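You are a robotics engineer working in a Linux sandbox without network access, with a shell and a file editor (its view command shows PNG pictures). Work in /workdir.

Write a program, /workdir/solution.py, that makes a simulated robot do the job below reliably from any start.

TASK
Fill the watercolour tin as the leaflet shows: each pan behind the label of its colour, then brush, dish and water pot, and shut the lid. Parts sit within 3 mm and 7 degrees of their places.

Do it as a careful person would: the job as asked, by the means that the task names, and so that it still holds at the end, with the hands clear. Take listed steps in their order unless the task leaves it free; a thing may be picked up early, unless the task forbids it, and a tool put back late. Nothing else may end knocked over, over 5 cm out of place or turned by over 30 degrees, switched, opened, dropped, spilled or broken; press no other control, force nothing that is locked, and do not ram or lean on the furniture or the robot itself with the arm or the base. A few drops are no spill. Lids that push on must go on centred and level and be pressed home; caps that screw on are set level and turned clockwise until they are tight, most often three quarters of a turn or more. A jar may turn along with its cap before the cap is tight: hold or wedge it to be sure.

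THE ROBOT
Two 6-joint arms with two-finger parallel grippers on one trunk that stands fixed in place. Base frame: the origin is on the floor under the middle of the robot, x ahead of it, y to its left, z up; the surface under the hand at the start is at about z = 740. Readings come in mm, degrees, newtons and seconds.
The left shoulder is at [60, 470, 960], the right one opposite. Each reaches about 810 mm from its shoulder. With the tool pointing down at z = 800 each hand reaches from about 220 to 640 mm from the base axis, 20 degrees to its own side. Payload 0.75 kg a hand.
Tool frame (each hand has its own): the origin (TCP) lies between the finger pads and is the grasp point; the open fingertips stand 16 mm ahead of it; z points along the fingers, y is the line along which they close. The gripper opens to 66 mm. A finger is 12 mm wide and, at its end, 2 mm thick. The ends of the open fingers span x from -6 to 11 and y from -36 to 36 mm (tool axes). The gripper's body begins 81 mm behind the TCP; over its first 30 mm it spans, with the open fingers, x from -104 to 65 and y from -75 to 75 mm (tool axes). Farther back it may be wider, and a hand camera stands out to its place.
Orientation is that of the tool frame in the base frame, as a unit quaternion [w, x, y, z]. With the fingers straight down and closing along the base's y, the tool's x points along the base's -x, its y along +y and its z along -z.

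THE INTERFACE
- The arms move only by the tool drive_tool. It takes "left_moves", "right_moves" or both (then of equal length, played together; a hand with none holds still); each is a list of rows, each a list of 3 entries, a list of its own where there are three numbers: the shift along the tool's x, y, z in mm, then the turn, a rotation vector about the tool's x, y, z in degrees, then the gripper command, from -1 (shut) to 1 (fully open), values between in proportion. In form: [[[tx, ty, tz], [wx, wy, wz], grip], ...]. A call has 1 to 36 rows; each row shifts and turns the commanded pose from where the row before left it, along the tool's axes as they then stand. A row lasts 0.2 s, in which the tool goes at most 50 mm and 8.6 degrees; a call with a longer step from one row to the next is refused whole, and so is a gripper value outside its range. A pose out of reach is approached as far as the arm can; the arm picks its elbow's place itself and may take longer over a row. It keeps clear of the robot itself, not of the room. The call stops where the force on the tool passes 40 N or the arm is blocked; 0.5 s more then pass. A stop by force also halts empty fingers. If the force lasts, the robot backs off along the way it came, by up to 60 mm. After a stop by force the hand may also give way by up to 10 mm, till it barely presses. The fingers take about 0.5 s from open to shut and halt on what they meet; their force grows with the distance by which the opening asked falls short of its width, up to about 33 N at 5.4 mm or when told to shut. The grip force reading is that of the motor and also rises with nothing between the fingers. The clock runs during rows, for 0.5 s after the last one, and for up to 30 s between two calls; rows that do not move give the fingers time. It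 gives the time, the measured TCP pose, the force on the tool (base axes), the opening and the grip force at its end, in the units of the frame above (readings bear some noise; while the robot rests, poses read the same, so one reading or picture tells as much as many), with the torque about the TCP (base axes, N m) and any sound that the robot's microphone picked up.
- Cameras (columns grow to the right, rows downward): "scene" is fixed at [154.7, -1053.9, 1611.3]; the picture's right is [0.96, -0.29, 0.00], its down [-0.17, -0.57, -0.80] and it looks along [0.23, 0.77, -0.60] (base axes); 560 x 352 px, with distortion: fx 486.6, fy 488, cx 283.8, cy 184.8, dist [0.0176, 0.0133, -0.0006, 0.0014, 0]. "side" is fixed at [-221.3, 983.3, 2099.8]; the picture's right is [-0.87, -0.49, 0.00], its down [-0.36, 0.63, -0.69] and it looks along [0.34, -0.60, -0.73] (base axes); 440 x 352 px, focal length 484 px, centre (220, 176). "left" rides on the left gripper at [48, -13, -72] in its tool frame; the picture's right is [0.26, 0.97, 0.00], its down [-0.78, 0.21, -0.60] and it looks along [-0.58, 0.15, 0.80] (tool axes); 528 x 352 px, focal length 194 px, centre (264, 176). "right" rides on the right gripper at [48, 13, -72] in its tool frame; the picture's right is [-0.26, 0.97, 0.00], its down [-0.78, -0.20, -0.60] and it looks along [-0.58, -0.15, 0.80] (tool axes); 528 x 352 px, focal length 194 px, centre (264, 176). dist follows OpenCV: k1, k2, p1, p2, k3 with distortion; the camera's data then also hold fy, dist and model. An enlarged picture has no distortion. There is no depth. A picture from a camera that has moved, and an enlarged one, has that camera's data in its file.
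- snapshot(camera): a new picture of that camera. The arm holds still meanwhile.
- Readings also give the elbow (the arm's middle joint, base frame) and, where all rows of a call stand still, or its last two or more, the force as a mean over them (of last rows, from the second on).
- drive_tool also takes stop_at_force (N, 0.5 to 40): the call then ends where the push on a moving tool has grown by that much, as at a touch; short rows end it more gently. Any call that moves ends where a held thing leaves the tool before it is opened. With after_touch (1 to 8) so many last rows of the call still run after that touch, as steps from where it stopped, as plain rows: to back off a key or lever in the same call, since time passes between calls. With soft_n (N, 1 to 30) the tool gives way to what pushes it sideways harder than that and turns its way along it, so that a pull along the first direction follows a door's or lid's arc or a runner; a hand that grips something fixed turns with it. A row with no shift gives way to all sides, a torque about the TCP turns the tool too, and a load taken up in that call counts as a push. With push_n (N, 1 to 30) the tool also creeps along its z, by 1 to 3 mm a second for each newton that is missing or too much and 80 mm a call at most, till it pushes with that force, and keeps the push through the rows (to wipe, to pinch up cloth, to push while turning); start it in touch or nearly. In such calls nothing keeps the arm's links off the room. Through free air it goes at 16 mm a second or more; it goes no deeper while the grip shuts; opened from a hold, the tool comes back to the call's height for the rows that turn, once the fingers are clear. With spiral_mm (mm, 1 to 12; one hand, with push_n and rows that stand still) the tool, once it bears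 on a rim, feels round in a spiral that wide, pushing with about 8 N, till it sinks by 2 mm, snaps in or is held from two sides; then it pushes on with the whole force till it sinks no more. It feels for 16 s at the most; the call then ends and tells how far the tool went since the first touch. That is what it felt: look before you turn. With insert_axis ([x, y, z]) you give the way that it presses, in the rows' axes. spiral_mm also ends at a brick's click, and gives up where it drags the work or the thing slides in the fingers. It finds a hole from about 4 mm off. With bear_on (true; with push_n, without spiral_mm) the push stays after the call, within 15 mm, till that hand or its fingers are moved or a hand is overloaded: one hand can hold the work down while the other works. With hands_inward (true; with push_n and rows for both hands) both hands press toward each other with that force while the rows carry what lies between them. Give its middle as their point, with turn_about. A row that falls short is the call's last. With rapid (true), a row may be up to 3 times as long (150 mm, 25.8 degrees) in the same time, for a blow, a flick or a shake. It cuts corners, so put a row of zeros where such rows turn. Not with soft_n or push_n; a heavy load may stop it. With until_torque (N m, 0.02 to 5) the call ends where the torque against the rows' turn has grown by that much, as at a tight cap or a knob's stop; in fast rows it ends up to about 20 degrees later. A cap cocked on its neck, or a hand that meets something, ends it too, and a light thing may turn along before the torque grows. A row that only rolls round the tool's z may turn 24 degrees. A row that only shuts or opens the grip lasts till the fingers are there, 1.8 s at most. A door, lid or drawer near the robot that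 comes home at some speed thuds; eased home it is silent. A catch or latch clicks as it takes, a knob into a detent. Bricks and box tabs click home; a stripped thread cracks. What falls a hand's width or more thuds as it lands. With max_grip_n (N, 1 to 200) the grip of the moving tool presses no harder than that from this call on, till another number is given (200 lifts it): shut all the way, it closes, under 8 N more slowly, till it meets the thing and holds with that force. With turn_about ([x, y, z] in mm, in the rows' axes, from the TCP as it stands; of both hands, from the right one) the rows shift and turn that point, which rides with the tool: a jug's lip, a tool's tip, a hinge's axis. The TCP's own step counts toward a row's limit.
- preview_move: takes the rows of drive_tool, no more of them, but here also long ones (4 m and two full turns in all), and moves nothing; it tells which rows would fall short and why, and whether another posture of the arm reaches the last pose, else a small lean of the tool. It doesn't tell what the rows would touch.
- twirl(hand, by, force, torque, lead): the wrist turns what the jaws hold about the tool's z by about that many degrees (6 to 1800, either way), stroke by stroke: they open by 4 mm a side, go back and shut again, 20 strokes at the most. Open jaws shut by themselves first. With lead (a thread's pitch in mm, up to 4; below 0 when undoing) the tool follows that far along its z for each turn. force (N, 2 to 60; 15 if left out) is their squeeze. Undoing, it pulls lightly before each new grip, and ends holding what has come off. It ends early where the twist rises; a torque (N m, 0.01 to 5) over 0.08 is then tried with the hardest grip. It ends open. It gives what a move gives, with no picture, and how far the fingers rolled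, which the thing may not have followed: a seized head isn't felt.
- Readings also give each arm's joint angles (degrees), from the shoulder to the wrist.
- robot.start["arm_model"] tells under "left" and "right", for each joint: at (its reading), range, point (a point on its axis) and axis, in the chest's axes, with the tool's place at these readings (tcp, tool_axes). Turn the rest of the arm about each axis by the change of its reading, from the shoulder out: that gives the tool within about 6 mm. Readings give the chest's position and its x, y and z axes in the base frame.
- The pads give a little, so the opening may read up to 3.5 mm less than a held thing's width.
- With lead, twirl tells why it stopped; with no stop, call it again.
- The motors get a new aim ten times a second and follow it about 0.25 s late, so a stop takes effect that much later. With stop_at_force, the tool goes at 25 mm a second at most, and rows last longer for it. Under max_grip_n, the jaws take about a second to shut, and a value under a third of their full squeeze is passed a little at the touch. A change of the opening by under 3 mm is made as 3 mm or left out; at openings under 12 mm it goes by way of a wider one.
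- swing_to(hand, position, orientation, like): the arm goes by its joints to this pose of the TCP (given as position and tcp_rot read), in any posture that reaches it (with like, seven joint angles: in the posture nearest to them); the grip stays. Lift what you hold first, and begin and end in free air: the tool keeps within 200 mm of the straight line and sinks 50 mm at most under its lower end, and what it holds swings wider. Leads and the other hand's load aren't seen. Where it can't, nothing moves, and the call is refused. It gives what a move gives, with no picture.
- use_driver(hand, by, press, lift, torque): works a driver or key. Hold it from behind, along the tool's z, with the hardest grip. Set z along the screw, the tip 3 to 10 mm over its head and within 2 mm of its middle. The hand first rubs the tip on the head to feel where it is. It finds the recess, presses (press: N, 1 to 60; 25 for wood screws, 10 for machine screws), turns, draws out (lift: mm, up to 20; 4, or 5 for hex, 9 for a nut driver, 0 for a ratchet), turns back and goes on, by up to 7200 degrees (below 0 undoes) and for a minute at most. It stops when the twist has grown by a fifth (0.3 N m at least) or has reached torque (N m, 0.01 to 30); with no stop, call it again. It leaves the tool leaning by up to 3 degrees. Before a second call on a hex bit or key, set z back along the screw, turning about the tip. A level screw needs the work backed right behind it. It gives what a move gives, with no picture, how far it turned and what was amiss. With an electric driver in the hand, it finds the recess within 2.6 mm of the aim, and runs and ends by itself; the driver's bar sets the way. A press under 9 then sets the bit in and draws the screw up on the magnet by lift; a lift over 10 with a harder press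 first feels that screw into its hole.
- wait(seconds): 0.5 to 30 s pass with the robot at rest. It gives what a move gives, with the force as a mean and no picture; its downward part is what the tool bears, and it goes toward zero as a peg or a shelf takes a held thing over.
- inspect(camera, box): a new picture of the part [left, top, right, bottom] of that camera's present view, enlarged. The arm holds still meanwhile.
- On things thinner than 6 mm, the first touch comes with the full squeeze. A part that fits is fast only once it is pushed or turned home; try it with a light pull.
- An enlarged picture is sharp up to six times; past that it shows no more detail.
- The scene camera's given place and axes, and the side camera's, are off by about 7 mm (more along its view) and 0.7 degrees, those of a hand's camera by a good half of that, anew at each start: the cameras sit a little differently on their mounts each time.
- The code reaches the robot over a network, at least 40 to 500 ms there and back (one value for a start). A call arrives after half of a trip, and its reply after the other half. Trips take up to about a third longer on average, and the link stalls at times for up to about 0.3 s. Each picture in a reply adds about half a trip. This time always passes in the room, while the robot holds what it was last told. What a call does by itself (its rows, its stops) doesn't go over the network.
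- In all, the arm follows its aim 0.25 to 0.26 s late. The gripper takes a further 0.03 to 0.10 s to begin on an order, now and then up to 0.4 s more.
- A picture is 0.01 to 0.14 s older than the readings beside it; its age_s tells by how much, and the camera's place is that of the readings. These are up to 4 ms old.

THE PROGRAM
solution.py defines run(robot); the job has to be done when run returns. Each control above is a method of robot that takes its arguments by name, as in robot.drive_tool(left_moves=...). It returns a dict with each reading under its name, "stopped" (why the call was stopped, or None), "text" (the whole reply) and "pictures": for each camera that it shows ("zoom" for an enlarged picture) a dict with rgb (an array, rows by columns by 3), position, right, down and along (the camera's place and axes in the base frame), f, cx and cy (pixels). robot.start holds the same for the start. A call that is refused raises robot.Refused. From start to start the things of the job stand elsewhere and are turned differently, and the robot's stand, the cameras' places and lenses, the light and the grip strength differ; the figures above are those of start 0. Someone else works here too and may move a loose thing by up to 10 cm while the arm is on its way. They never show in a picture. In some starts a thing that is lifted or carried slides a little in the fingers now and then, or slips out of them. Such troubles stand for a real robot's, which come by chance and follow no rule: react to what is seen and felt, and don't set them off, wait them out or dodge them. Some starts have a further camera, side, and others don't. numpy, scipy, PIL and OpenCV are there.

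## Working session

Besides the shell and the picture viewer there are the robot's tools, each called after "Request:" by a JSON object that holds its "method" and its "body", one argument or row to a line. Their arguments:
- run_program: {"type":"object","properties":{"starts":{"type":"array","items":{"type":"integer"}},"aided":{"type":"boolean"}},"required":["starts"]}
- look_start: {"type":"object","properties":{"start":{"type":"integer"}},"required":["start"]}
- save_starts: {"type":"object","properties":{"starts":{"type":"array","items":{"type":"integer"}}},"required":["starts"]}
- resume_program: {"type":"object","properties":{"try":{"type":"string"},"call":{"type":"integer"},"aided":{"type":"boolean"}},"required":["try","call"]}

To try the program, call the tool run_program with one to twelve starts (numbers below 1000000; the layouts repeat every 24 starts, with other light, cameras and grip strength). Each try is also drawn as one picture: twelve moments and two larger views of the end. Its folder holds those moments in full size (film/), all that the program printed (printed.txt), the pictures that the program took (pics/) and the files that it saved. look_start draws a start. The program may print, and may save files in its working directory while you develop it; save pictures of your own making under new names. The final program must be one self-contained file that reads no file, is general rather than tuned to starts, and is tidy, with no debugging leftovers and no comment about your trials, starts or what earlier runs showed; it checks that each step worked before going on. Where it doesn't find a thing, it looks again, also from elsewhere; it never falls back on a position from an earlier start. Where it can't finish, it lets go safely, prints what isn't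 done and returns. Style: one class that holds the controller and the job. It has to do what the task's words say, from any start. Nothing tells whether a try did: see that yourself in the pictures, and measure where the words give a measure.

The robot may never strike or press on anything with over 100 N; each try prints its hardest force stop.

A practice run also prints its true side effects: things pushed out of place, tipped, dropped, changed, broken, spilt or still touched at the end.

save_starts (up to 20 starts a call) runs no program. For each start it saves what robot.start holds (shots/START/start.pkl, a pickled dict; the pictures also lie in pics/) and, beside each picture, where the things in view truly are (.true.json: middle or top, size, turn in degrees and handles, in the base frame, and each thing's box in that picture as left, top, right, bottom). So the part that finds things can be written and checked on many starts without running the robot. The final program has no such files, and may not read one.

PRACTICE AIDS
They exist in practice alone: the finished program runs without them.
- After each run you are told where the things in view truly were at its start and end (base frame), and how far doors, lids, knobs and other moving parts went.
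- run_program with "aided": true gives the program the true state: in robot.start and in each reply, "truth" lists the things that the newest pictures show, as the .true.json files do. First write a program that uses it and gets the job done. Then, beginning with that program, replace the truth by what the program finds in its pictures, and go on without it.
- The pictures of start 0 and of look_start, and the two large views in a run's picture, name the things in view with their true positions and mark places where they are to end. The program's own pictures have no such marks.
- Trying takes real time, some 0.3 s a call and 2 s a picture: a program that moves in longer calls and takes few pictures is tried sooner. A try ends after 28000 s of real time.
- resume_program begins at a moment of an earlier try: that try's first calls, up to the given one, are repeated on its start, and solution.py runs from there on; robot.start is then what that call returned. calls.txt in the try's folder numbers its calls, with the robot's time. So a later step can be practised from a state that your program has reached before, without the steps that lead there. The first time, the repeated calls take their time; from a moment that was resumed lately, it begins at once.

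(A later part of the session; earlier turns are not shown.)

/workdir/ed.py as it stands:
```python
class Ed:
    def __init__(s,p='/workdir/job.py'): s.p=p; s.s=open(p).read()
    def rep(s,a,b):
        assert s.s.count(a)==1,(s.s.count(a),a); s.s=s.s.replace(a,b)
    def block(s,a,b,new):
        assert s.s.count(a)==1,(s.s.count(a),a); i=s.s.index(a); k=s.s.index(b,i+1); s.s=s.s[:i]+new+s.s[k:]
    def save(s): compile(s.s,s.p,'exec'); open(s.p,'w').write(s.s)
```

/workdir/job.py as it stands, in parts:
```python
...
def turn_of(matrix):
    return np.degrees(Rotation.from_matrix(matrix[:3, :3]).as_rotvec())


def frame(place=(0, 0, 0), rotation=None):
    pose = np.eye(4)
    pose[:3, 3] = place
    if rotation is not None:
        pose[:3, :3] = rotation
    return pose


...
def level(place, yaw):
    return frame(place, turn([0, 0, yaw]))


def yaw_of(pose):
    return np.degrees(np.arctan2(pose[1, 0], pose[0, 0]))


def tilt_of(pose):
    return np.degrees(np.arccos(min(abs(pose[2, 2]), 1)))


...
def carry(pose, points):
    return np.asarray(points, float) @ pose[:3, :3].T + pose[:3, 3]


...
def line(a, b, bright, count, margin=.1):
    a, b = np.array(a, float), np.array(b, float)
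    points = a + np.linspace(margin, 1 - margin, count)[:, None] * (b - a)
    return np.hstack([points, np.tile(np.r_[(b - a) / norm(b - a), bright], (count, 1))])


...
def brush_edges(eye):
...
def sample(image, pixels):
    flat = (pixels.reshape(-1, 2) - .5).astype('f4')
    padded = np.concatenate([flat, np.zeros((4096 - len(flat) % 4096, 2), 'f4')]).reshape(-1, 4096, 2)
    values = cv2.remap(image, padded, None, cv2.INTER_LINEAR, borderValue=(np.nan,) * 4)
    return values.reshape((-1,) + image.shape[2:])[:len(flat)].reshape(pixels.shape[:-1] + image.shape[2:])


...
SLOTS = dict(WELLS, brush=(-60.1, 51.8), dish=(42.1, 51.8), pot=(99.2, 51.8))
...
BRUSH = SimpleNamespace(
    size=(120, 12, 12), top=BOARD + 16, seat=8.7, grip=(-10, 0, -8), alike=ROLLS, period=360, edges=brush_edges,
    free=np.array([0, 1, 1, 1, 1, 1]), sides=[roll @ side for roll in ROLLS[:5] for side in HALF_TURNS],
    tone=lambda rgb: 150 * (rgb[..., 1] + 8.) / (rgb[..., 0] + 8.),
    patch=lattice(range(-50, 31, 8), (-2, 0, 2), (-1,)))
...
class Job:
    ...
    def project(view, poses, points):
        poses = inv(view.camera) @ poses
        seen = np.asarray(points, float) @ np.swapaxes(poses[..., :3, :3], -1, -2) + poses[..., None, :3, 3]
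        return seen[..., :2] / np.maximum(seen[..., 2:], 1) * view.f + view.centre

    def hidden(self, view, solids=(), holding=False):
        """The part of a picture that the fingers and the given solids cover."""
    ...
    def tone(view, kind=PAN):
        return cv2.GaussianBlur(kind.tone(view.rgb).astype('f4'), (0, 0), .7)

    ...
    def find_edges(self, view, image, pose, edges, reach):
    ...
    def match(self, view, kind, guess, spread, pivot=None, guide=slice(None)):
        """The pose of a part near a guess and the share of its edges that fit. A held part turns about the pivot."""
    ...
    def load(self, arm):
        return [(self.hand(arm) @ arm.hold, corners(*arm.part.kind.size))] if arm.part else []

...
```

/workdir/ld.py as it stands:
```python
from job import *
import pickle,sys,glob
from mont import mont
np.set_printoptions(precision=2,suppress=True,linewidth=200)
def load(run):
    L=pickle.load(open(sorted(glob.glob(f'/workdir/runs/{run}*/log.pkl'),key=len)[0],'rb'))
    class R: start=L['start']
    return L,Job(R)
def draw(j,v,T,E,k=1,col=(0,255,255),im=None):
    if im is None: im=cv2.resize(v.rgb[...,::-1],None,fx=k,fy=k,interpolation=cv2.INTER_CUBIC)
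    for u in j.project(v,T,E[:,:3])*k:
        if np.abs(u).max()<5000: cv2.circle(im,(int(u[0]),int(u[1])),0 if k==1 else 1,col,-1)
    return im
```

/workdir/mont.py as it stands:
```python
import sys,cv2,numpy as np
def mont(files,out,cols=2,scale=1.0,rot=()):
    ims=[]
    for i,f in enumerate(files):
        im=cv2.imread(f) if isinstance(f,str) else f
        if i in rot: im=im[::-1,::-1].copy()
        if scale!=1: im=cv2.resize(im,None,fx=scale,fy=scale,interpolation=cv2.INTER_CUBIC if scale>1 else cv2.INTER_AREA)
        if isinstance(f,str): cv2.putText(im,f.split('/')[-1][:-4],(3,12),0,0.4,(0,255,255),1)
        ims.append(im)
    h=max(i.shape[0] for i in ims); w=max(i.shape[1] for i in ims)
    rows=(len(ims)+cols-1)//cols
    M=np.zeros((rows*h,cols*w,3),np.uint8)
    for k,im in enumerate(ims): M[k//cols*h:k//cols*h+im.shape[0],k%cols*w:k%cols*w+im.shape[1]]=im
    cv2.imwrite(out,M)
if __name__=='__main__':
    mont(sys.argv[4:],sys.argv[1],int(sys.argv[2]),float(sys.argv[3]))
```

```bash
cd /workdir && for s in 4 5 6; do echo "== $s"; awk '/INSTALL brush/{f=1} f' runs/035_start$s/trace.txt | grep -E "plan [0-9]+ [0-9.]+ \(|lower|HOME|confirm|ease fetch|TROUBLE|LETGO|SIDE \[|INSTALL" | sed 's/ dyaw.*//' | cut -c1-170 ; done
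```

```text
== 4
[40 v17 93s] INSTALL brush
[40 v17 93s]  plan 0 4.5 ('right', 0, 0) True 0.1s
[43 v18 106s]   part confirm 118 0.89 0.26 [-0.7 -0.6  2.7] [-0.   0.   0.1] z767.7
[44 v18 110s]   ease fetch z774.7 [-1.5 -0.2  0.1] [-9.1, -1.3, -0.6] 
[45 v19 110s]   part confirm 117 0.89 0.25 [ 0.  -0.3 -0.1] [-0.  0. -0.] z767.6
[46 v19 113s]   ease fetch z759.6 [1.7 0.1 2.3] [3.9, -0.4, 4.6] 
[62 v24 134s]   lower 1.4 last 1.5 (1.0 0.1 -0.2|2) (-0.3 -0.8 -2.4|2) (-0.6 -0.3 -0.1|2) (0.5 0.8 -0.3|3) (0.4 -0.3 -0.1|1)
[65 v24 140s]   LETGO calls 3 rose 35.6 at [0.  0.3 1.5] tilt 0
[66 v25 140s]  HOME brush [ 0.3 -0.2 -0.1] [-0.   1.  -0.2] TRUE [484.0, -97.0, 753.0] tilt 90 off [-0.2 -0.7]
[68 v26 144s]  SIDE [ 0.1 -0.4  1.3] [-0.   0.4 -0.3]
[68 v26 144s] INSTALL brush
[68 v26 144s]  plan 0 20.9 ('right', 0, 0) True 0.2s
[70 v27 149s]   part confirm 118 0.89 0.27 [-0.  -1.2  0. ] [-0.   0.1 -0. ] z757.5
[71 v27 152s]   ease fetch z764.3 [-0.4  0.8  1.9] [-8.3, -7.7, -0.2] 
[72 v28 152s]   part confirm 118 0.89 0.28 [ 0.2 -0.7 -0.4] [-0.  -0.4 -0.1] z757.1
[73 v28 156s]   ease fetch z749.0 [ 1.1 -0.8  2.7] [0.5, 0.4, -0.1] 
[88 v33 174s]   lower 1.6 last 1.9 (-0.6 0.2 -3.0|-2) (-0.5 -0.5 -0.6|3) (0.5 -0.2 -1.0|2) (0.7 0.9 -0.3|9)
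[91 v33 179s]   LETGO calls 3 rose 35.5 at [-0.7 -0.1  1.8] tilt 2
[92 v34 179s]  HOME brush [-0.7  0.4 -0.2] [0.  0.5 0. ] TRUE [486.0, -96.0, 753.0] tilt 90 off [-1.1  0.4]
[94 v35 184s]  SIDE [-0.4  0.2  1.3] [0.  1.  0.1]
[94 v35 184s]  plan 0 22.0 ('right', 0, 0) True 0.1s
[96 v36 189s]   part confirm 118 0.89 0.28 [ 0.  -0.2  0.3] [-0.   0.   0.1] z757.7
[97 v36 192s]   ease fetch z764.7 [-0.7 -1.4 -1.4] [-7.3, -6.5, 0.0] 
[98 v37 192s]   part confirm 116 0.88 0.27 [-0.   0.  -0.2] [ 0. -0. -0.] z757.5
[99 v37 195s]   ease fetch z749.4 [-0.2 -0.6  1.2] [-6.7, -6.0, -0.3] 
[110 v40 212s]   LETGO calls 3 rose 38.5 at [ -61.3 -169.    -8.6] tilt 0
[111 v41 212s]   part confirm 118 0.89 0.33 [ 0.6  0.3 -0.5] [ 0.  -0.  -0.1] z751.5
[111 v41 212s] INSTALL brush
[111 v41 212s]  plan 0 3.0 ('right', 0, 0) True 0.0s
[113 v42 214s]   part confirm 119 0.9 0.33 [-0.9  0.6 -0.3] [ 0. -0. -0.] z751.3
[114 v42 218s]   ease fetch z758.3 [-0.  -0.2 -0.1] [-1.7, -2.4, -1.0] 
[115 v43 218s]   part confirm 117 0.89 0.34 [ 0.2 -0.2  0.1] [-0. -0.  0.] z751.4
[116 v43 221s]   ease fetch z743.4 [-0.8 -0.7 -2.1] [0.1, 0.4, -0.7] 
[117 v43 223s]   ease fetch z743.4 [1.  2.  1.2] [2.5, 3.9, -0.5] 
[119 v43 226s] TROUBLE the right arm was stopped: stopped in row 5 (right hand): the held thing left the tool; the commanded pose is now the measured one 0.0
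[122 v43 231s] INSTALL brush
[124 v44 233s]  plan 0 7.4 ('right', 10, 0) True 0.0s
[126 v45 241s]   part confirm 98 0.74 0.31 [ 0.1  1.8 -1.7] [ 0.  -0.  -0.4] z763.3
[127 v45 244s]   ease fetch z770.4 [ 0.7 -0.3 -0. ] [2.3, 3.6, -1.1] 
[128 v46 244s]   part confirm 63 0.48 0.3 [ 0.9  0.3 -0.1] [ 0.   0.  -0.2] z763.2
[128 v46 244s]   part confirm 132 1.0 0.34 [ 0.6 -0.5 -7.2] [-0.  -4.8 -0.3] z756.2
[129 v46 248s]   ease fetch z764.1 [-0.1 -0.4  0.1] [-0.2, 0.7, -0.3] 
[130 v47 248s]   part confirm 132 1.0 0.35 [-1.2  0.3 -0.1] [0.  0.1 0.1] z756.0
[131 v47 251s]   ease fetch z748.9 [ 0.5 -0.3  1.6] [-1.3, -3.7, -0.7] 
[132 v47 252s] TROUBLE it is not properly in the fingers 0.0
[135 v47 257s] INSTALL brush
[137 v48 259s]  plan 0 7.6 ('right', 10, 0) True 0.0s
[139 v49 267s]   part confirm 78 0.77 0.26 [-0.1 -2.3 -1.4] [-0.   0.  -0.7] z763.6
[140 v49 270s]   ease fetch z770.6 [0.1 0.4 0.6] [0.0, 0.8, -0.7] 
[141 v50 270s]   part confirm 68 0.52 0.31 [ 0.5 -0.3 -0.2] [-0.  -0.   0.2] z763.4
[141 v50 270s]   part confirm 127 0.96 0.34 [ 0.2  1.  -6.4] [ 0.  -4.4 -1.1] z757.2
[142 v50 274s]   ease fetch z765.0 [-1.2 -1.3 -1. ] [-2.2, -6.4, -1.6] 
[143 v51 274s]   part confirm 122 0.92 0.35 [-0.5  0.  -0.2] [ 0.  -0.3 -0.1] z757.0
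[144 v51 277s]   ease fetch z749.8 [-0.   1.3 -0.1] [0.4, 1.1, -1.8] 
[145 v51 278s] TROUBLE it is not properly in the fingers 0.0
[148 v51 283s] INSTALL brush
[150 v52 285s]  plan 0 13.4 ('right', 10, 0) True 0.1s
[152 v53 297s]   part confirm 80 0.61 0.29 [ 0.8 -1.3 -1.9] [-0.  -0.  -1.1] z763.1
[153 v53 301s]   ease fetch z770.1 [ 0.4 -0.3 -1.5] [-0.3, -0.6, -0.9] 
[154 v54 301s]   part confirm 70 0.53 0.27 [ 0.6  0.1 -0.1] [ 0.  0. -0.] z763.0
[154 v54 301s]   part confirm 98 0.74 0.3 [ 0.1  0.2 -4.8] [-0.  -4.2  0.5] z758.3
[155 v54 304s]   ease fetch z766.1 [0.9 1.4 0.3] [1.2, 2.2, -1.3] 
[156 v55 304s]   part confirm 103 0.78 0.29 [-0.6 -0.2 -0. ] [-0.  -0.1 -0. ] z758.3
[157 v55 307s]   ease fetch z751.1 [-0.9 -0.5 -0.7] [-2.3, -1.8, -1.1] 
[158 v55 309s] TROUBLE it is not properly in the fingers 0.0
== 5
[40 v17 97s] INSTALL brush
[40 v17 97s]  plan 17 36.7 ('right', 0, 0) False 0.4s
[43 v18 111s]   part confirm 103 0.95 0.23 [0.6 0.5 1.7] [ 0.   0.  -0.2] z766.7
[44 v18 115s]   ease fetch z773.7 [1.2 0.7 2.1] [-3.7, -1.3, 0.1] 
[45 v19 115s]   part confirm 100 0.92 0.22 [-0.2 -0.   0. ] [-0.   0.   0.1] z766.7
[46 v19 118s]   ease fetch z758.7 [-0.1  0.5  1.3] [4.8, 1.7, 3.7] 
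[57 v22 137s]   LETGO calls 3 rose 35.9 at [  29.7 -170.1   -5.6] tilt 0
[58 v23 137s]   part confirm 126 0.95 0.35 [-0.3  0.3  1.4] [ 0.   0.  -0.3] z753.4
[58 v23 137s] INSTALL brush
[58 v23 137s]  plan 0 26.7 ('left', 15, 180) True 0.4s
[61 v24 147s]   part confirm 0 0.0 0.01 [-0.  0.  0.] [0. 0. 0.] z753.4
[61 v24 147s]   part confirm 1 0.01 0.03 [ 4.7 -0.5  0.3] [0.  0.4 0.2] z753.7
[61 v24 147s] TROUBLE it is not where it was 24.2
[63 v24 150s] INSTALL brush
[69 v26 174s]  plan 0 26.6 ('left', 15, 180) True 0.2s
[71 v27 182s]   part confirm 112 0.85 0.32 [ 9.2  2.6 -6.2] [-0.   0.1  1.8] z758.8
[72 v27 185s]   ease fetch z767.1 [ 1.1 -0.9  1.5] [2.2, -2.6, -0.1] 
[73 v28 185s]   part confirm 86 0.79 0.28 [ 0.8 -0.1  0.1] [-0.  0.  0.] z758.9
[74 v28 189s]   ease fetch z752.2 [-0.8  0.8 -0.4] [-1.7, 3.0, -0.5] 
[75 v28 191s] TROUBLE it is not properly in the fingers 0.0
[78 v28 195s] INSTALL brush
[81 v29 205s]  plan 0 30.4 ('left', 15, 180) True 0.4s
[84 v30 220s]   part confirm 127 0.96 0.32 [ 1.4  2.  -8.1] [-0.   0.1  1.4] z756.9
[85 v30 224s]   ease fetch z765.2 [ 0.  -0.9  1.6] [-2.1, 3.8, -0.1] 
[86 v31 224s]   part confirm 82 0.81 0.27 [-0.4 -0.2 -0.1] [-0.   0.  -0.1] z756.7
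[87 v31 227s]   ease fetch z750.0 [-0.7  1.6 -1.9] [-3.0, 6.1, 0.2] 
[88 v31 230s]   ease fetch z750.0 [ 1.  -1.7  1.3] [2.2, -4.3, -0.4] 
[89 v31 232s] TROUBLE it is not properly in the fingers 0.0
[94 v32 240s] INSTALL brush
[106 v37 290s]  plan 0 31.1 ('left', 13, 179) True 0.2s
[108 v38 298s]   part confirm 56 0.62 0.18 [ 0.6 -2.7 -1.1] [ 0.  -0.   3.4] z763.9
[109 v38 302s]   ease fetch z771.6 [-0.2  0.9 -0.4] [0.2, 0.5, -1.0] 
[110 v39 302s]   part confirm 44 0.48 0.15 [ 0.  -1.2 -0.3] [-0. -0. -0.] z763.6
[110 v39 302s]   part confirm 71 0.79 0.22 [19.3 -1.  -0.8] [-0.   4.9  2. ] z763.1
[111 v39 305s]   ease fetch z771.7 [ 0.7 -0.5  1.4] [-2.7, 5.2, -0.8] 
[112 v40 305s]   part confirm 56 0.6 0.25 [0.7 0.1 0.3] [ 0.  -1.  -0.4] z763.4
[113 v40 309s]   ease fetch z756.8 [-0.5  0.7 -0.2] [-2.8, 3.9, -0.1] 
[114 v40 310s] TROUBLE it is not properly in the fingers 0.0
[117 v40 315s] INSTALL brush
[120 v41 325s]  plan 0 30.8 ('left', 8, 180) True 0.2s
[123 v42 339s]   part confirm 127 0.98 0.33 [-0.5  4.  -8.3] [0.  0.1 1.2] z756.7
[124 v42 343s]   ease fetch z764.4 [0.2 0.6 0.1] [-2.6, 4.0, 0.0] 
[125 v43 343s]   part confirm 80 0.77 0.28 [-0.4 -0.2 -0.3] [-0.  0. -0.] z756.4
[126 v43 347s]   ease fetch z749.1 [ 0.3  0.3 -0.3] [0.1, 0.4, -0.3] 
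[140 v48 367s]   lower 1.7 last 2.4 (-1.3 0.0 -2.0|-3) (-0.5 0.3 -0.3|4) (-0.7 0.4 -0.7|2)
[143 v48 373s]   LETGO calls 3 rose 31.7 at [-0.4 -2.5  2. ] tilt 22
[144 v49 373s]  HOME brush [ 0.3 -0.3  1.1] [-0.  -0.7 -0.2] TRUE [542.0, 53.0, 753.0] tilt 90 off [ 1.3 -0.5]
[146 v50 378s]  SIDE [ 0.6 -0.5  2. ] [-0.  -0.4 -0.3]
[146 v50 378s]  plan 0 50.3 ('left', 18, 177) True 0.1s
[146 v50 378s]  plan 16 65.0 ('left', 18, 177) True 0.1s
[148 v51 383s]   part confirm 84 0.93 0.24 [0.4 0.2 0.6] [ 0.   0.1 -0.1] z759.7
[149 v51 386s]   ease fetch z767.9 [-1.   1.  -1.5] [-5.5, 4.5, -0.9] 
[150 v52 386s]   part confirm 99 0.98 0.21 [-0.1 -0.3 -0. ] [-0.   0.1 -0. ] z759.7
[151 v52 390s]   ease fetch z752.9 [ 1.6 -1.   2.1] [5.5, -4.7, 1.3] 
[162 v55 408s]   LETGO calls 3 rose 34.1 at [  29.3 -169.7   -6. ] tilt 16
[163 v56 408s]   part confirm 126 0.95 0.33 [ 0.  -0.4  2.8] [-0.  -0.1  0.5] z754.7
[163 v56 408s] INSTALL brush
[163 v56 408s]  plan 0 32.5 ('left', 25, 175) True 0.2s
[165 v57 411s]   part confirm 77 0.91 0.25 [-1.5 -0.8  0.6] [-0.  0. -0.] z755.3
[166 v57 414s]   ease fetch z763.6 [ 0.3 -1.2  0.1] [-0.4, 1.2, -0.7] 
[167 v58 414s]   part confirm 77 0.97 0.24 [-0.2 -0.1  0. ] [-0.   0.  -0.1] z755.3
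[168 v58 418s]   ease fetch z748.7 [-0.3  0.  -0.1] [1.4, -0.9, -0.4] 
[183 v63 437s]   lower 1.8 last 1.5 (0.4 0.2 0.8|2) (-0.1 -0.6 1.1|2) (-0.7 0.1 0.2|3) (-0.3 -0.4 0.3|3)
[186 v63 442s]   LETGO calls 3 rose 32.3 at [0.4 0.7 1.5] tilt 18
[187 v64 442s]  HOME brush [ 0.5 -0.3  0.9] [-0.  -0.5  0.6] TRUE [542.0, 53.0, 753.0] tilt 90 off [1.4 0.5]
[189 v65 447s]  SIDE [ 0.6 -0.4  2.2] [-0.  -0.8  0. ]
== 6
[40 v17 88s] INSTALL brush
[40 v17 88s]  plan 16 36.0 ('right', 0, 0) False 0.2s
[43 v18 101s]   part confirm 105 1.0 0.24 [-0.2 -0.7  2.1] [-0.   0.  -1.4] z767.1
[44 v18 104s]   ease fetch z774.1 [-0.1 -0.1  1.7] [-7.8, -3.4, 0.6] 
[45 v19 104s]   part confirm 109 0.99 0.24 [-0.1 -0.3 -0. ] [-0. -0. -0.] z767.1
[46 v19 107s]   ease fetch z759.1 [1.4 0.4 1.7] [0.5, -0.6, 0.2] 
[57 v22 124s]   LETGO calls 3 rose 36.9 at [  90.9 -170.    -6. ] tilt 1
[58 v23 124s]   part confirm 132 1.0 0.34 [-0.1 -0.8  1.3] [-0.   0.  -0.1] z753.3
[58 v23 124s] INSTALL brush
[58 v23 124s]  plan 0 28.2 ('left', 8, 180) True 0.2s
[61 v24 133s]   part confirm 111 0.84 0.34 [-2.  -0.7 -0.4] [-0.   0.  -0.6] z752.8
[62 v24 136s]   ease fetch z760.5 [-1.2  1.4 -0.9] [-4.0, 5.4, -1.0] 
[63 v25 136s]   part confirm 108 0.82 0.34 [-0.2 -0.2 -0.2] [-0.  0. -0.] z752.6
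[64 v25 139s]   ease fetch z745.3 [ 0.6 -0.4  2.1] [-0.8, 1.1, 0.2] 
[80 v30 156s]   lower 1.7 last 1.5 (1.8 0.0 2.6|2) (0.0 -0.1 -1.0|3) (0.7 1.1 -0.3|3) (-0.1 -0.2 -0.1|3) (0.2 -0.9 0.2|2)
[83 v30 160s]   LETGO calls 3 rose 32.4 at [ 0.7 -2.2  1.4] tilt 21
[84 v31 160s]  HOME brush [1.2 0.1 1.5] [ 0.  -0.6 -0.4] TRUE [550.0, 43.0, 753.0] tilt 90 off [1.5 0.8]
[86 v32 164s]  SIDE [ 1.5 -0.4  2.1] [-0.  -0.3 -0.2]
[86 v32 164s] INSTALL brush
[86 v32 164s]  plan 0 56.2 ('left', 21, 177) True 0.0s
[86 v32 164s]  plan 16 56.2 ('left', 21, 177) True 0.0s
[88 v33 169s]   part confirm 62 0.81 0.19 [0.1 0.3 0.6] [0.  0.  0.8] z760.9
[89 v33 172s]   ease fetch z768.6 [-0.5  0.6 -0.6] [-7.2, 7.0, -0.2] 
[90 v34 172s]   part confirm 118 0.89 0.29 [-0.3 -0.4 -0.2] [-0.   0.2  0.1] z760.7
[91 v34 175s]   ease fetch z753.4 [ 0.7 -0.7  4.4] [-1.2, 1.5, 0.9] 
[92 v34 176s] TROUBLE it is not properly in the fingers 0.0
[95 v34 180s] INSTALL brush
[97 v35 182s]  HOME brush [ 1.5 -0.7  1.1] [-0.  -0.9 -0.7] TRUE [553.0, 41.0, 753.0] tilt 90 off [ 1.8 -0.9]
[99 v36 186s]  SIDE [ 1.5 -1.   1.6] [-0.  -0.4 -0.3]
[99 v36 186s]  plan 0 66.7 ('left', 25, 175) True 0.0s
[99 v36 186s]  plan 17 65.9 ('left', 25, 175) True 0.0s
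[101 v37 191s]   part confirm 65 0.89 0.19 [-0.2  0.2  0.5] [ 0.   0.1 -0. ] z760.6
[102 v37 194s]   ease fetch z768.8 [-2.1  0.6 -0.8] [1.3, -0.6, -0.1] 
[103 v38 194s]   part confirm 120 0.91 0.26 [-0.6 -0.1 -0.2] [-0.   0.3  0.1] z760.3
[104 v38 197s]   ease fetch z753.6 [ 1.2 -1.   4.1] [-4.7, 4.2, 2.6] 
[105 v38 198s] TROUBLE it is not properly in the fingers 0.0
[108 v38 202s] INSTALL brush
[110 v39 204s]  HOME brush [ 1.3 -0.6  0.9] [-0.  -0.5 -0.6] TRUE [558.0, 39.0, 753.0] tilt 90 off [ 1.6 -0.7]
[112 v40 208s]  SIDE [ 1.1 -1.   1.5] [-0.  -0.4 -0.2]
```

```bash
cd /workdir && cat > brushfit.py <<'E'
from ld import *
import job
rows=[]; ims=[]
for run in ('035_start3','035_start4','035_start5','035_start6','035_start13','035_start16'):
    L,j=load(run)
    for i,v in enumerate(L['views']):
        c=v.calls
        if len(c)==2 and c[0][0]=='tin' and c[1][0]=='part' and c[0][-1] is not None:
            T=c[0][-1]; g=T@frame([*SLOTS['brush'],8.7]); p=c[1][-1][0]
            e=inv(g)@p; P=g@level([e[0,3],e[1,3]*0,0],0)
            eye=carry(inv(P),v.camera[:3,3]); E=brush_edges(eye); im=j.tone(v,BRUSH); mask=j.hidden(v)
            at,n,f=j.find_edges(v,im,P,E,5); px=j.project(v,P,E[:,:3]); sc=((j.project(v,P,E[:,:3]+E[:,6:])-px)*n).sum(1)
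            vis=sample(mask.astype('f4'),px)==0
            r=np.where(f&vis,((at-px)*n).sum(1)/sc,np.nan)
            m=lambda a,b:np.nanmedian(r[a:b]) if np.isfinite(r[a:b]).sum()>3 else np.nan
            w=[(m(a,a+10)+m(40+a,50+a))/2 for a in (0,10,20,30)]
            ends=[m(80,94),-m(94,118),-m(118,132)]
            t=v.truth; TT=level(t['tin']['centre'][:2]+[0],t['tin']['yaw']); off=carry(inv(TT),t['brush']['centre'])[0]-SLOTS['brush'][0]
            print(run,i,'eye',eye.round(0),'dr',np.round(w,2),'ends-true',np.round(np.array(ends)+e[0,3]-off,1),'fit',e[:3,3].round(1),'true',round(off,1))
            if len(ims)<6 and abs(eye[1])>20: ims.append(draw(j,v,P,E,k=2)[100:604,100:956])
mont(ims[:4],'pics/m.png',2,1)
E
python3 brushfit.py 2>/dev/null
```

```text
035_start3 25 eye [ 87. -26.  86.] dr [ 0.03 -0.02 -0.    0.02] ends-true [-1.5 -0.8 -4.3] fit [-0.8  0.5  1.1] true -0.1
035_start3 26 eye [ 45. -52. 143.] dr [0.21 0.18 0.12 0.04] ends-true [-0.9 -0.4 -1.8] fit [-0.5  0.2  1.3] true -0.1
035_start3 34 eye [-66. -27. 113.] dr [ 0.39  0.21 -0.02 -0.24] ends-true [ 1.5  1.5 -0.4] fit [0.4 0.2 1.5] true 0.9
035_start3 35 eye [-14. -49. 152.] dr [ 0.28  0.17  0.08 -0.07] ends-true [ 0.6  1.2 -0.5] fit [0.8 0.  2.1] true 0.9
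035_start3 49 eye [-53. -28. 118.] dr [ 0.38  0.25 -0.01 -0.24] ends-true [ 1.6  1.8 -0.3] fit [-0.1  0.1  1.9] true 0.1
035_start3 50 eye [-12. -48. 154.] dr [ 0.25  0.13  0.08 -0.02] ends-true [ 0.9  1.4 -0.2] fit [0.4 0.1 2.1] true 0.1
035_start4 25 eye [ 54. -15. 119.] dr [-0.14 -0.05 -0.02 -0.06] ends-true [-0.4  0.5 -0.5] fit [ 0.3 -0.2 -0.1] true -0.2
035_start4 26 eye [ -1. -29. 169.] dr [ 0.15  0.06 -0.06 -0.13] ends-true [-0.1  0.9 -0.5] fit [ 0.1 -0.4  1.3] true -0.2
035_start4 34 eye [ 59. -15. 115.] dr [-0.14 -0.15 -0.11 -0.12] ends-true [-0.4  0.5 -0.3] fit [-0.7  0.4 -0.2] true -1.1
035_start4 35 eye [  1. -29. 167.] dr [ 0.13  0.01 -0.09 -0.17] ends-true [ 0.1  1.  -0.3] fit [-0.4  0.2  1.3] true -1.1
035_start4 56 eye [  0. -30. 166.] dr [nan nan nan nan] ends-true [nan nan nan] fit [0. 0. 0.] true -56.5
035_start5 32 eye [-30. -58. 157.] dr [nan nan nan nan] ends-true [nan nan nan] fit [ 0.  -0.3 -0.2] true 106.2
035_start5 49 eye [-73. -48. 102.] dr [ 0.33  0.14 -0.1  -0.31] ends-true [ 0.6  0.6 -1. ] fit [ 0.3 -0.3  1.1] true 1.3
035_start5 50 eye [-30. -58. 147.] dr [ 0.3   0.18  0.04 -0.09] ends-true [ 0.3  0.5 -1.3] fit [ 0.6 -0.5  2. ] true 1.3
035_start5 64 eye [-84. -34. 103.] dr [ 0.29  0.18 -0.06 -0.33] ends-true [ 0.6  0.4 -0.8] fit [ 0.5 -0.3  0.9] true 1.4
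035_start5 65 eye [-30. -58. 145.] dr [ 0.26  0.15  0.05 -0.07] ends-true [ 0.5  0.6 -1.3] fit [ 0.6 -0.4  2.2] true 1.4
035_start6 31 eye [-66. -40. 105.] dr [ 0.46  0.2  -0.05 -0.31] ends-true [ 1.5  1.5 -0.2] fit [1.2 0.1 1.5] true 1.5
035_start6 32 eye [-21. -73. 139.] dr [ 0.3   0.17  0.06 -0.07] ends-true [ 1.   0.9 -1.1] fit [ 1.5 -0.4  2.1] true 1.5
035_start6 35 eye [-48. -67. 135.] dr [ 0.33  0.22  0.1  -0.12] ends-true [0.9 1.  nan] fit [ 1.5 -0.7  1.1] true 1.8
035_start6 36 eye [-24. -80. 137.] dr [ 0.25  0.17  0.07 -0.1 ] ends-true [ 0.7  0.7 -1.6] fit [ 1.5 -1.   1.6] true 1.8
035_start6 39 eye [-51. -76. 136.] dr [ 0.32  0.22  0.08 -0.06] ends-true [0.6 0.7 nan] fit [ 1.3 -0.6  0.9] true 1.6
035_start6 40 eye [-22. -81. 149.] dr [ 0.29  0.16  0.06 -0.1 ] ends-true [ 0.3  0.4 -1.5] fit [ 1.1 -1.   1.5] true 1.6
035_start13 25 eye [ 79. -12. 104.] dr [-0.15  0.02  0.04  0.03] ends-true [-1.1 -0.2 -1.5] fit [ 0.9 -0.2  0.3] true 1.5
035_start13 26 eye [ 30. -43. 160.] dr [ 0.17  0.13  0.05 -0.06] ends-true [-0.4  0.2 -1.3] fit [ 1.2 -0.4  1. ] true 1.5
035_start13 34 eye [ 76. -26.  98.] dr [-0.16 -0.    0.   -0.05] ends-true [-1.3 -0.4 -3.7] fit [ 0.6 -0.3  0.1] true 1.5
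035_start13 35 eye [ 31. -42. 148.] dr [ 0.18  0.13  0.09 -0.  ] ends-true [-0.7 -0.1 -1.4] fit [ 1.1 -0.7  1.1] true 1.5
035_start13 49 eye [ 78. -12. 105.] dr [-0.2  -0.1  -0.05 -0.07] ends-true [-0.9  0.  -4.1] fit [-0.5  0.5  0.5] true -0.3
035_start13 50 eye [ 32. -42. 160.] dr [ 0.16  0.11  0.04 -0.05] ends-true [-0.3  0.2 -1.1] fit [-0.1  0.2  1.1] true -0.3
035_start16 34 eye [-70. -30. 112.] dr [ 0.47  0.31  0.13 -0.11] ends-true [ 1.6  1.2 -0.6] fit [ 0.3 -0.2  1.3] true 0.9
035_start16 35 eye [-23. -41. 154.] dr [0.39 0.29 0.2  0.03] ends-true [ 0.9  0.8 -1.2] fit [ 0.5 -0.5  2.6] true 0.9
035_start16 43 eye [-69. -30. 113.] dr [ 0.46  0.28  0.14 -0.15] ends-true [ 0.9  0.3 -1.4] fit [ 1.  -0.2  1.4] true 2.5
035_start16 44 eye [-24. -42. 153.] dr [0.38 0.3  0.16 0.01] ends-true [ 0.1 -0.1 -2.3] fit [ 1.2 -0.4  2. ] true 2.5
035_start16 58 eye [-67. -30. 111.] dr [ 0.42  0.27  0.13 -0.09] ends-true [ 0.5  0.2 -1.4] fit [-0.   0.1  1.4] true 1.5
035_start16 59 eye [-21. -43. 155.] dr [0.39 0.31 0.19 0.04] ends-true [ 0.1 -0.1 -1.7] fit [ 0.4 -0.3  2.4] true 1.5
```

View /workdir/pics/m.png

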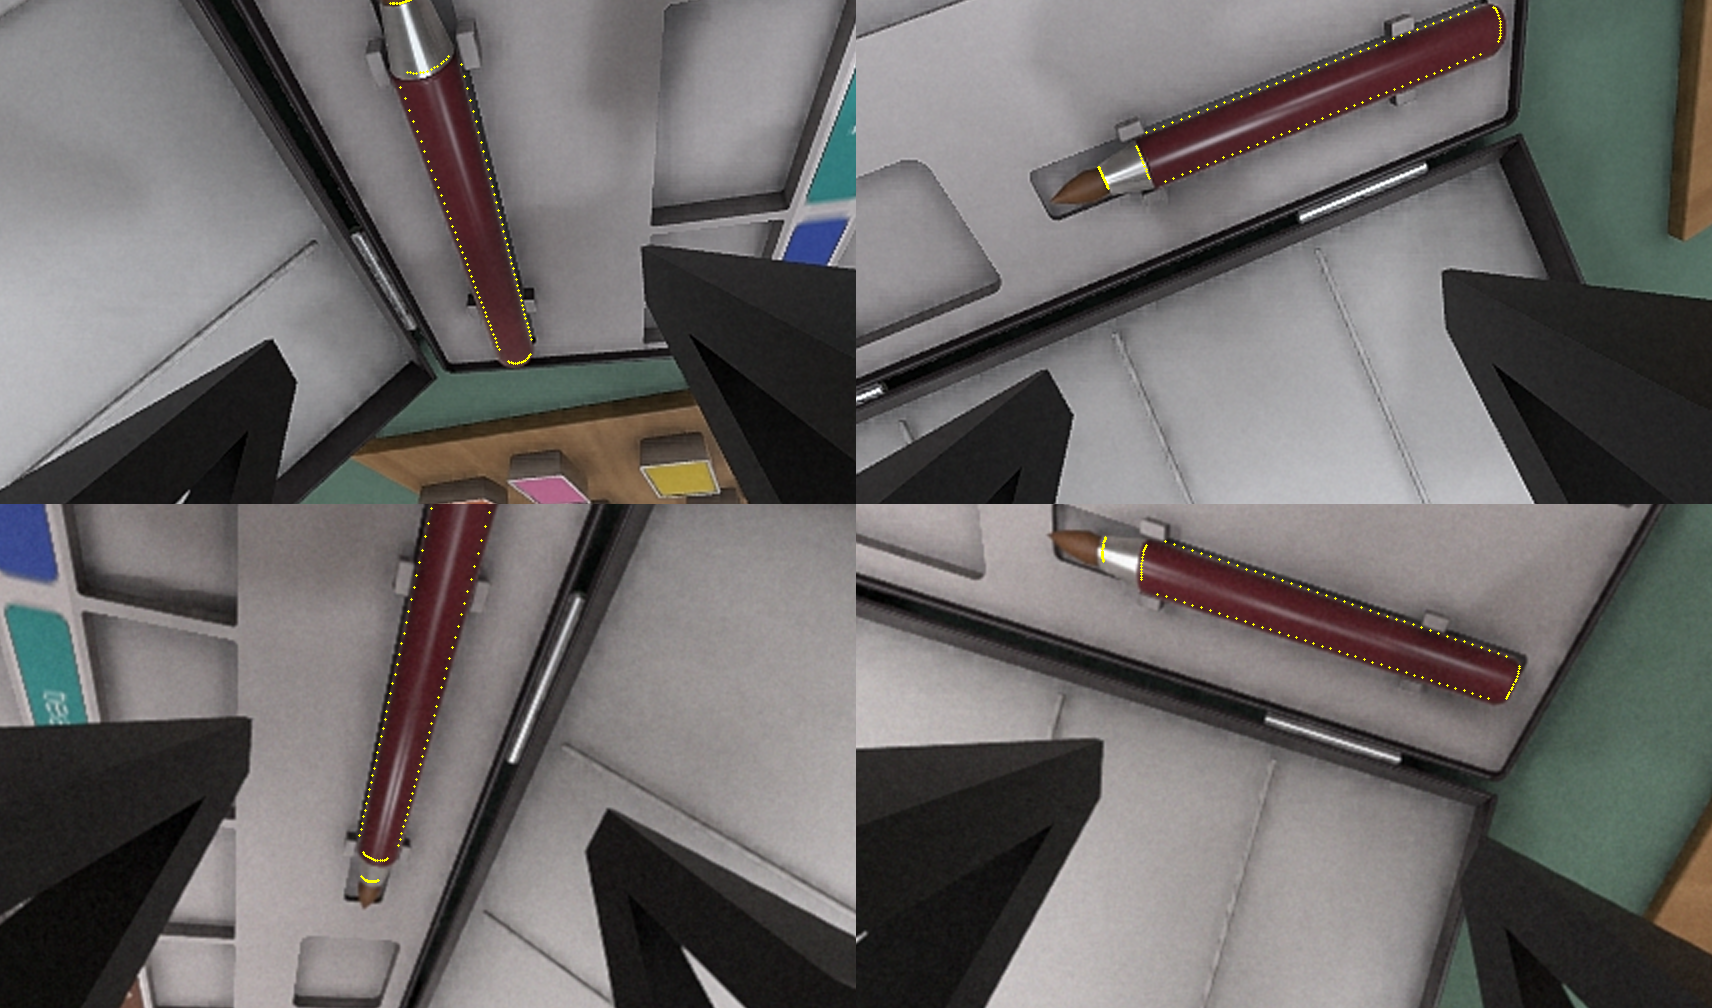

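```bash
cd /workdir && cat > brushfit2.py <<'E'
from ld import *
def edges(eye,q):
    around = np.arctan2(eye[1], eye[2] + 6); E=[]
    for s in (-1, 1):
        out = np.array([0, s * np.cos(around), -s * np.sin(around)])
        E.append(line(q[0] * out + [-60, 0, -6], q[1] * out + [36, 0, -6], out, 40, .04))
    for x, radius, bright, count in ((q[2], q[3], 1, 14), (q[4], q[5], -1, 24), (q[6], q[7], -1, 14)):
        a = around + np.linspace(-.9, .9, count)
        c, s, zero = np.cos(a), np.sin(a), 0 * a
        E.append(np.c_[zero + x, radius * s, radius * c - 6, zero, c, -s, zero + bright, zero, zero])
    return np.vstack(E)
D=[]
for run in ('035_start3','035_start4','035_start5','035_start6','035_start13','035_start16','033_start4','033_start6','033_start8','033_start13','033_start16'):
    L,j=load(run)
    for i,v in enumerate(L['views']):
        c=v.calls
        if len(c)==2 and c[0][0]=='tin' and c[1][:2]==('part','BRUSH') and c[0][-1] is not None and c[1][-1][1]>.6:
            T=c[0][-1]; g=T@frame([*SLOTS['brush'],8.7]); e=inv(g)@c[1][-1][0]
            t=v.truth; TT=level(t['tin']['centre'][:2]+[0],t['tin']['yaw']); off=carry(inv(TT),t['brush']['centre'])[0]-SLOTS['brush'][0]
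            D.append(dict(v=v,g=g,x=e[0,3],off=off,im=j.tone(v,BRUSH),mask=j.hidden(v),eye=carry(inv(g),v.camera[:3,3]),run=run,i=i))
q=np.array([5.4,5.6,35.4,6,45.8,4.1,-60.2,5.8]); X=np.array([[d['x'],0,0] for d in D])
for it in range(3):
    for d,x in zip(D,X):
        P=d['g']@level([x[0],x[1],0],x[2]); E=edges(d['eye'],q); d['at'],d['n'],f=j.find_edges(d['v'],d['im'],P,E,4-it)
        d['f']=f&(sample(d['mask'].astype('f4'),j.project(d['v'],P,E[:,:3]))==0)
    def res(p):
        out=[]
        for d,x in zip(D,p[8:].reshape(-1,3)):
            P=d['g']@level([x[0],x[1],0],x[2]); px=j.project(d['v'],P,edges(d['eye'],p[:8])[:,:3])
            out+=[((px-d['at'])*d['n']).sum(1)[d['f']],[(x[0]-d['off'])*.5]]
        return np.concatenate(out)
    r=least_squares(res,np.r_[q,X.ravel()],loss='soft_l1',f_scale=.5,max_nfev=8); q=r.x[:8]; X=r.x[8:].reshape(-1,3); print(q.round(2),np.abs(r.fun).mean())
print(np.round([x[0]-d['off'] for d,x in zip(D,X)],1))
E
python3 brushfit2.py
```

```text
[  5.54   5.53  35.87   5.67  46.42   3.58 -60.22   4.84] 0.30314433807815366
[  5.54   5.53  35.81   5.31  46.39   3.16 -60.7    4.28] 0.28515785671699234
[  5.54   5.53  35.85   5.22  46.43   3.06 -60.8    3.97] 0.2675138568552041
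[-1.7 -1.2  1.   0.5  1.   0.8 -0.3  0.2 -0.3  0.3  0.3 -0.1  0.6 -0.   1.1  0.4  0.3 -0.   0.  -0.2 -1.  -0.5 -1.2 -0.8 -0.8 -0.4  0.8  0.1 -0.  -0.6 -0.1 -0.6 -0.2 -0.1 -0.5 -0.1  0.4 -0.   2.4
 -0.2  1.   0.5]
```

```bash
cd /workdir && python3 - <<'E'
from ed import Ed
e=Ed()
e.rep("edges.append(line(5.2 * out + [-60, 0, -6], 5.7 * out + [36, 0, -6], out, 40, .04))","edges.append(line(5.53 * out + [-60, 0, -6], 5.53 * out + [36, 0, -6], out, 40, .04))")
e.rep("((35.7, 4.6, 1, 14), (45.7, 3.2, -1, 24), (-59.5, 4.8, -1, 14))","((35.85, 5.4, 1, 14), (46.4, 3.2, -1, 14), (-60.5, 4.4, -1, 24))")
e.save()
E
cat > brushev.py <<'E'
from ld import *
import sys
for run in sys.argv[1:]:
    L,j=load(run)
    for i,v in enumerate(L['views']):
        c=[x for x in v.calls if x[:2]==('part','BRUSH')]
        if not c: continue
        _,_,g,sp,piv,r=c[0]; t=v.truth['brush']['centre']
        if piv is None and 'confirm' in v.tag or 'look_at' in v.tag and piv is None and len(v.calls)==len(c):
            out=[]
            mat=level([*g[:2,3],752],yaw_of(g))
            for gg,s in ((g,sp),(mat,[.3,.3,8,9,9,2]),(g,[6,6,8,9,9,5])):
                p,sh=j.match(v,BRUSH,gg,s); out.append(f'{sh:.2f} x{(inv(r[0])@p)[0,3]:5.1f} z{p[2,3]-t[2]-6:5.1f} t{tilt_of(p):4.1f}')
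            print(run[4:],i,'conf',f'g{g[2,3]-t[2]-6:5.1f} old {r[1]:.2f} z{r[0][2,3]-t[2]-6:5.1f} |',' | '.join(out))
        elif piv is not None:
            _,k=j.match(v,BRUSH,g,[.1,.3,.1,.2,.1,.2],piv); out=[]
            for guide in (slice(None),slice(-64,None)):
                p,sh=j.match(v,BRUSH,g,[.5,8,.5,4,.3,4],piv,guide); D=inv(g)@p; out.append(f'{sh:.2f} {D[:3,3].round(1)} {turn_of(D)[1]:.1f}')
            print(run[4:],i,'hold',f'old {r[1]:.2f} kept {k:.2f} |',' | '.join(out))
E
(python3 brushev.py 035_start4 > /tmp/a.txt & python3 brushev.py 035_start5 > /tmp/b.txt; wait); cat /tmp/a.txt /tmp/b.txt
```

```text
start4 18 conf g -1.0 old 0.89 z  1.7 | 1.00 x -0.8 z  0.8 t 0.0 | 0.56 x -3.3 z-13.7 t 0.0 | 1.00 x -0.8 z  1.0 t 0.1
start4 19 conf g  1.7 old 0.89 z  1.6 | 0.94 x -0.7 z  1.2 t 0.1 | 0.52 x -3.8 z-13.3 t 0.0 | 0.82 x -0.6 z -0.7 t 5.0
start4 20 hold old 0.63 kept 0.00 | 0.90 [-0.8  0.   0.9] -0.1 | 0.90 [-0.8  0.   0.9] -0.1
start4 21 hold old 0.66 kept 0.00 | 0.87 [-0.7  0.1 -0.8] -2.7 | 0.86 [-0.7  0.1 -0.8] -2.7
start4 23 hold old 0.75 kept 0.59 | 0.97 [-0.7  0.1 -0.8] -2.7 | 0.92 [-0.8 -0.   0.4] -0.2
start4 27 conf g -1.5 old 0.89 z -1.5 | 1.00 x -0.8 z -2.6 t 0.6 | 0.71 x -1.6 z -6.5 t 0.0 | 1.00 x -0.7 z -1.1 t 0.7
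start4 28 conf g -1.5 old 0.89 z -1.9 | 0.99 x -0.7 z -2.0 t 0.1 | 0.71 x -1.6 z -6.1 t 0.0 | 0.82 x -0.7 z -3.8 t 4.0
start4 29 hold old 0.59 kept 0.00 | 0.84 [-0.6  0.1  1.2] -2.3 | 0.90 [-0.6  0.   1.6] -1.3
start4 30 hold old 0.59 kept 0.00 | 0.77 [-0.6  0.1 -0.2] -1.0 | 0.84 [-0.7  0.1  0.4] 0.3
start4 32 hold old 0.64 kept 0.54 | 1.00 [-0.8 -0.  -1.8] -0.5 | 1.00 [-0.8 -0.  -1.8] -0.5
start4 36 conf g -1.6 old 0.89 z -1.3 | 1.00 x -0.8 z -2.6 t 0.3 | 0.71 x -1.6 z -6.3 t 0.0 | 1.00 x -0.8 z -1.6 t 0.6
start4 37 conf g -1.3 old 0.88 z -1.5 | 0.83 x -0.7 z -1.0 t 0.6 | 0.72 x -1.3 z -6.8 t 0.0 | 0.91 x -0.7 z -0.7 t 1.2
start4 38 hold old 0.75 kept 0.55 | 0.95 [-0.6  0.1  0.9] -1.0 | 0.94 [-0.6  0.   0.9] -0.9
start4 39 hold old 0.67 kept 0.00 | 0.67 [-0.4  0.1 -0.8] -5.3 | 0.88 [-0.6  0.   0.9] -1.1
start4 41 conf g  0.0 old 0.89 z -0.5 | 1.00 x -0.8 z -1.6 t 0.1 | 1.00 x -0.8 z -1.6 t 0.1 | 1.00 x -0.6 z -0.4 t 1.3
start4 42 conf g -0.5 old 0.90 z -0.7 | 1.00 x -0.8 z -2.3 t 0.1 | 1.00 x -0.7 z -1.6 t 0.1 | 1.00 x -0.6 z -0.7 t 1.3
start4 43 conf g -0.7 old 0.89 z -0.6 | 1.00 x -0.7 z -1.2 t 0.1 | 1.00 x -0.7 z -1.5 t 0.1 | 1.00 x -0.6 z -0.9 t 0.6
start4 45 conf g 13.0 old 0.74 z 11.3 | 0.54 x -0.7 z 11.3 t 0.0 | 0.82 x -1.5 z -0.5 t 0.0 | 0.89 x  0.1 z  6.8 t 6.7
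start4 46 conf g 11.3 old 0.48 z 11.2 | 0.38 x -0.7 z 11.2 t 0.0 | 0.82 x -1.7 z -0.7 t 0.0 | 0.89 x -1.1 z  3.5 t 5.3
start4 47 conf g  4.2 old 1.00 z  4.0 | 0.91 x  0.2 z  4.0 t 5.0 | 0.83 x -1.3 z -1.1 t 0.0 | 1.00 x -1.1 z  0.9 t 3.1
start4 49 conf g 13.0 old 0.77 z 11.6 | 0.79 x -0.7 z 11.5 t 0.0 | 0.97 x -1.4 z  0.1 t 0.0 | 0.80 x -0.7 z 10.5 t 1.9
start4 50 conf g 11.6 old 0.52 z 11.4 | 0.38 x -0.7 z 11.5 t 0.0 | 1.00 x -1.8 z -1.3 t 0.1 | 0.89 x -0.1 z  5.1 t 4.5
start4 51 conf g  5.2 old 0.92 z  5.0 | 0.88 x  0.2 z  5.0 t 4.8 | 1.00 x -1.6 z -1.2 t 0.1 | 0.94 x -0.8 z  2.0 t 2.9
start4 53 conf g 13.0 old 0.61 z 11.1 | 0.65 x -0.1 z 11.0 t 0.0 | 0.89 x -1.6 z -0.3 t 0.0 | 0.84 x  0.2 z  8.5 t 5.6
start4 54 conf g 11.1 old 0.53 z 11.0 | 0.42 x -0.0 z 11.0 t 0.0 | 0.88 x -2.1 z -0.4 t 0.0 | 0.87 x -0.6 z  5.6 t 4.2
start4 55 conf g  6.3 old 0.78 z  6.3 | 0.89 x -0.0 z  6.2 t 4.6 | 0.89 x -1.8 z -0.3 t 0.0 | 0.89 x -0.8 z  3.8 t 3.1
start5 18 conf g -1.0 old 0.95 z  0.7 | 1.00 x -0.7 z -0.7 t 0.0 | 0.51 x -2.7 z-13.8 t 0.0 | 1.00 x -0.7 z -0.8 t 0.1
start5 19 conf g  0.7 old 0.92 z  0.7 | 1.00 x -0.5 z  0.3 t 0.0 | 0.50 x -3.3 z-13.8 t 0.0 | 0.94 x -0.6 z  1.0 t 2.4
start5 20 hold old 0.71 kept 0.00 | 0.92 [-0.7  0.   0.8] 2.8 | 1.00 [-0.7  0.   0.9] 2.9
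start5 21 hold old 0.81 kept 0.00 | 0.97 [-0.7  0.  -0. ] 1.2 | 0.91 [-0.7  0.   0. ] 1.4
start5 23 conf g  0.0 old 0.95 z  1.4 | 1.00 x -0.7 z  0.3 t 0.0 | 1.00 x -0.7 z  0.2 t 0.0 | 1.00 x -0.7 z  0.6 t 0.2
start5 24 conf g  1.4 old 0.00 z  1.4 | 0.00 x -0.0 z  1.4 t 0.0 | 0.00 x  0.0 z  0.0 t 0.0 | 0.00 x -0.0 z  1.4 t 0.0
start5 27 conf g 13.0 old 0.85 z  6.8 | 0.79 x  0.4 z 11.8 t 0.0 | 0.98 x  3.1 z  1.1 t 0.0 | 0.98 x  0.1 z  7.9 t 4.4
start5 28 conf g  6.8 old 0.79 z  6.9 | 0.85 x  1.1 z  6.8 t 0.1 | 0.93 x  2.5 z  1.3 t 0.0 | 0.99 x  1.3 z  4.2 t 2.1
start5 30 conf g 13.0 old 0.96 z  4.9 | 0.79 x  0.2 z 10.2 t 0.0 | 0.98 x  1.9 z  0.9 t 0.0 | 0.98 x -0.0 z  6.8 t 4.3
start5 31 conf g  4.9 old 0.81 z  4.7 | 0.88 x  1.1 z  4.9 t 0.1 | 0.94 x  2.0 z  1.0 t 0.0 | 0.99 x  1.0 z  3.3 t 1.9
start5 38 conf g 13.0 old 0.62 z 11.9 | 0.57 x -0.4 z 11.7 t 0.0 | 1.00 x 26.2 z  0.7 t 0.0 | 0.80 x 22.0 z 13.7 t 1.6
start5 39 conf g 11.9 old 0.48 z 11.6 | 0.00 x -0.0 z 11.6 t 0.0 | 0.98 x 26.2 z  1.4 t 0.0 | 0.77 x 19.1 z 12.4 t 6.7
start5 40 conf g 11.1 old 0.60 z 11.4 | 0.55 x -0.2 z 11.2 t 4.9 | 0.99 x  7.8 z  0.9 t 0.0 | 0.96 x  6.2 z  6.4 t 4.9
start5 42 conf g 13.0 old 0.98 z  4.7 | 0.83 x  0.6 z 10.0 t 0.0 | 0.99 x  1.5 z  0.9 t 0.0 | 0.99 x  0.5 z  6.6 t 4.7
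start5 43 conf g  4.7 old 0.77 z  4.4 | 0.86 x  1.0 z  4.8 t 0.1 | 0.91 x  1.5 z  1.1 t 0.0 | 0.99 x  0.9 z  3.7 t 2.1
start5 44 hold old 0.00 kept 0.68 | 0.96 [ 1.4 -0.1 -0.8] -0.0 | 0.87 [ 1.4 -0.  -1. ] 0.3
start5 45 hold old 0.00 kept 0.00 | 0.82 [ 1.6 -0.  -1.2] -0.4 | 0.82 [ 1.6 -0.  -1.1] -0.5
start5 47 hold old 0.71 kept 0.63 | 0.99 [ 1.6 -0.  -1.1] -0.5 | 0.99 [ 1.6 -0.  -1.4] -0.1
start5 51 conf g  0.2 old 0.93 z  0.7 | 1.00 x  1.2 z  0.2 t 0.9 | 0.93 x  2.4 z -6.5 t 0.0 | 0.99 x  1.1 z  0.0 t 0.3
start5 52 conf g  0.7 old 0.98 z  0.7 | 0.96 x  1.0 z  0.5 t 0.5 | 0.71 x  2.8 z -6.4 t 0.0 | 1.00 x  1.4 z -0.6 t 0.5
start5 53 hold old 0.79 kept 0.63 | 0.97 [ 1.1 -0.   0.1] -0.2 | 0.99 [ 1.1 -0.   0.1] -0.2
start5 54 hold old 0.82 kept 0.64 | 0.96 [ 1.1 -0.1  0.3] -0.3 | 1.00 [ 1.1 -0.1  0.4] -0.4
start5 56 conf g -0.1 old 0.95 z  2.7 | 0.99 x  1.4 z  1.1 t 0.0 | 0.99 x  1.4 z  1.1 t 0.0 | 0.98 x  0.9 z  2.3 t 1.0
start5 57 conf g  2.7 old 0.91 z  3.3 | 1.00 x  1.1 z  3.2 t 0.1 | 1.00 x  1.7 z  0.5 t 0.0 | 0.98 x  1.0 z  3.2 t 0.5
start5 58 conf g  3.3 old 0.97 z  3.3 | 0.98 x  1.1 z  3.3 t 0.0 | 1.00 x  1.9 z  0.5 t 0.0 | 1.00 x  1.2 z  1.8 t 1.3
start5 59 hold old 0.00 kept 0.00 | 0.81 [-0.6  0.2 -0.8] -0.8 | 0.78 [-0.6  0.2 -0.8] -0.8
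start5 60 hold old 0.00 kept 0.00 | 0.82 [-0.6  0.4 -1.2] -1.2 | 0.82 [-0.6  0.4 -1.3] -0.9
start5 62 hold old 0.00 kept 0.00 | 0.96 [ 2.1  0.3 -1.1] -1.2 | 0.98 [ 2.1  0.2 -0.7] -1.6
```

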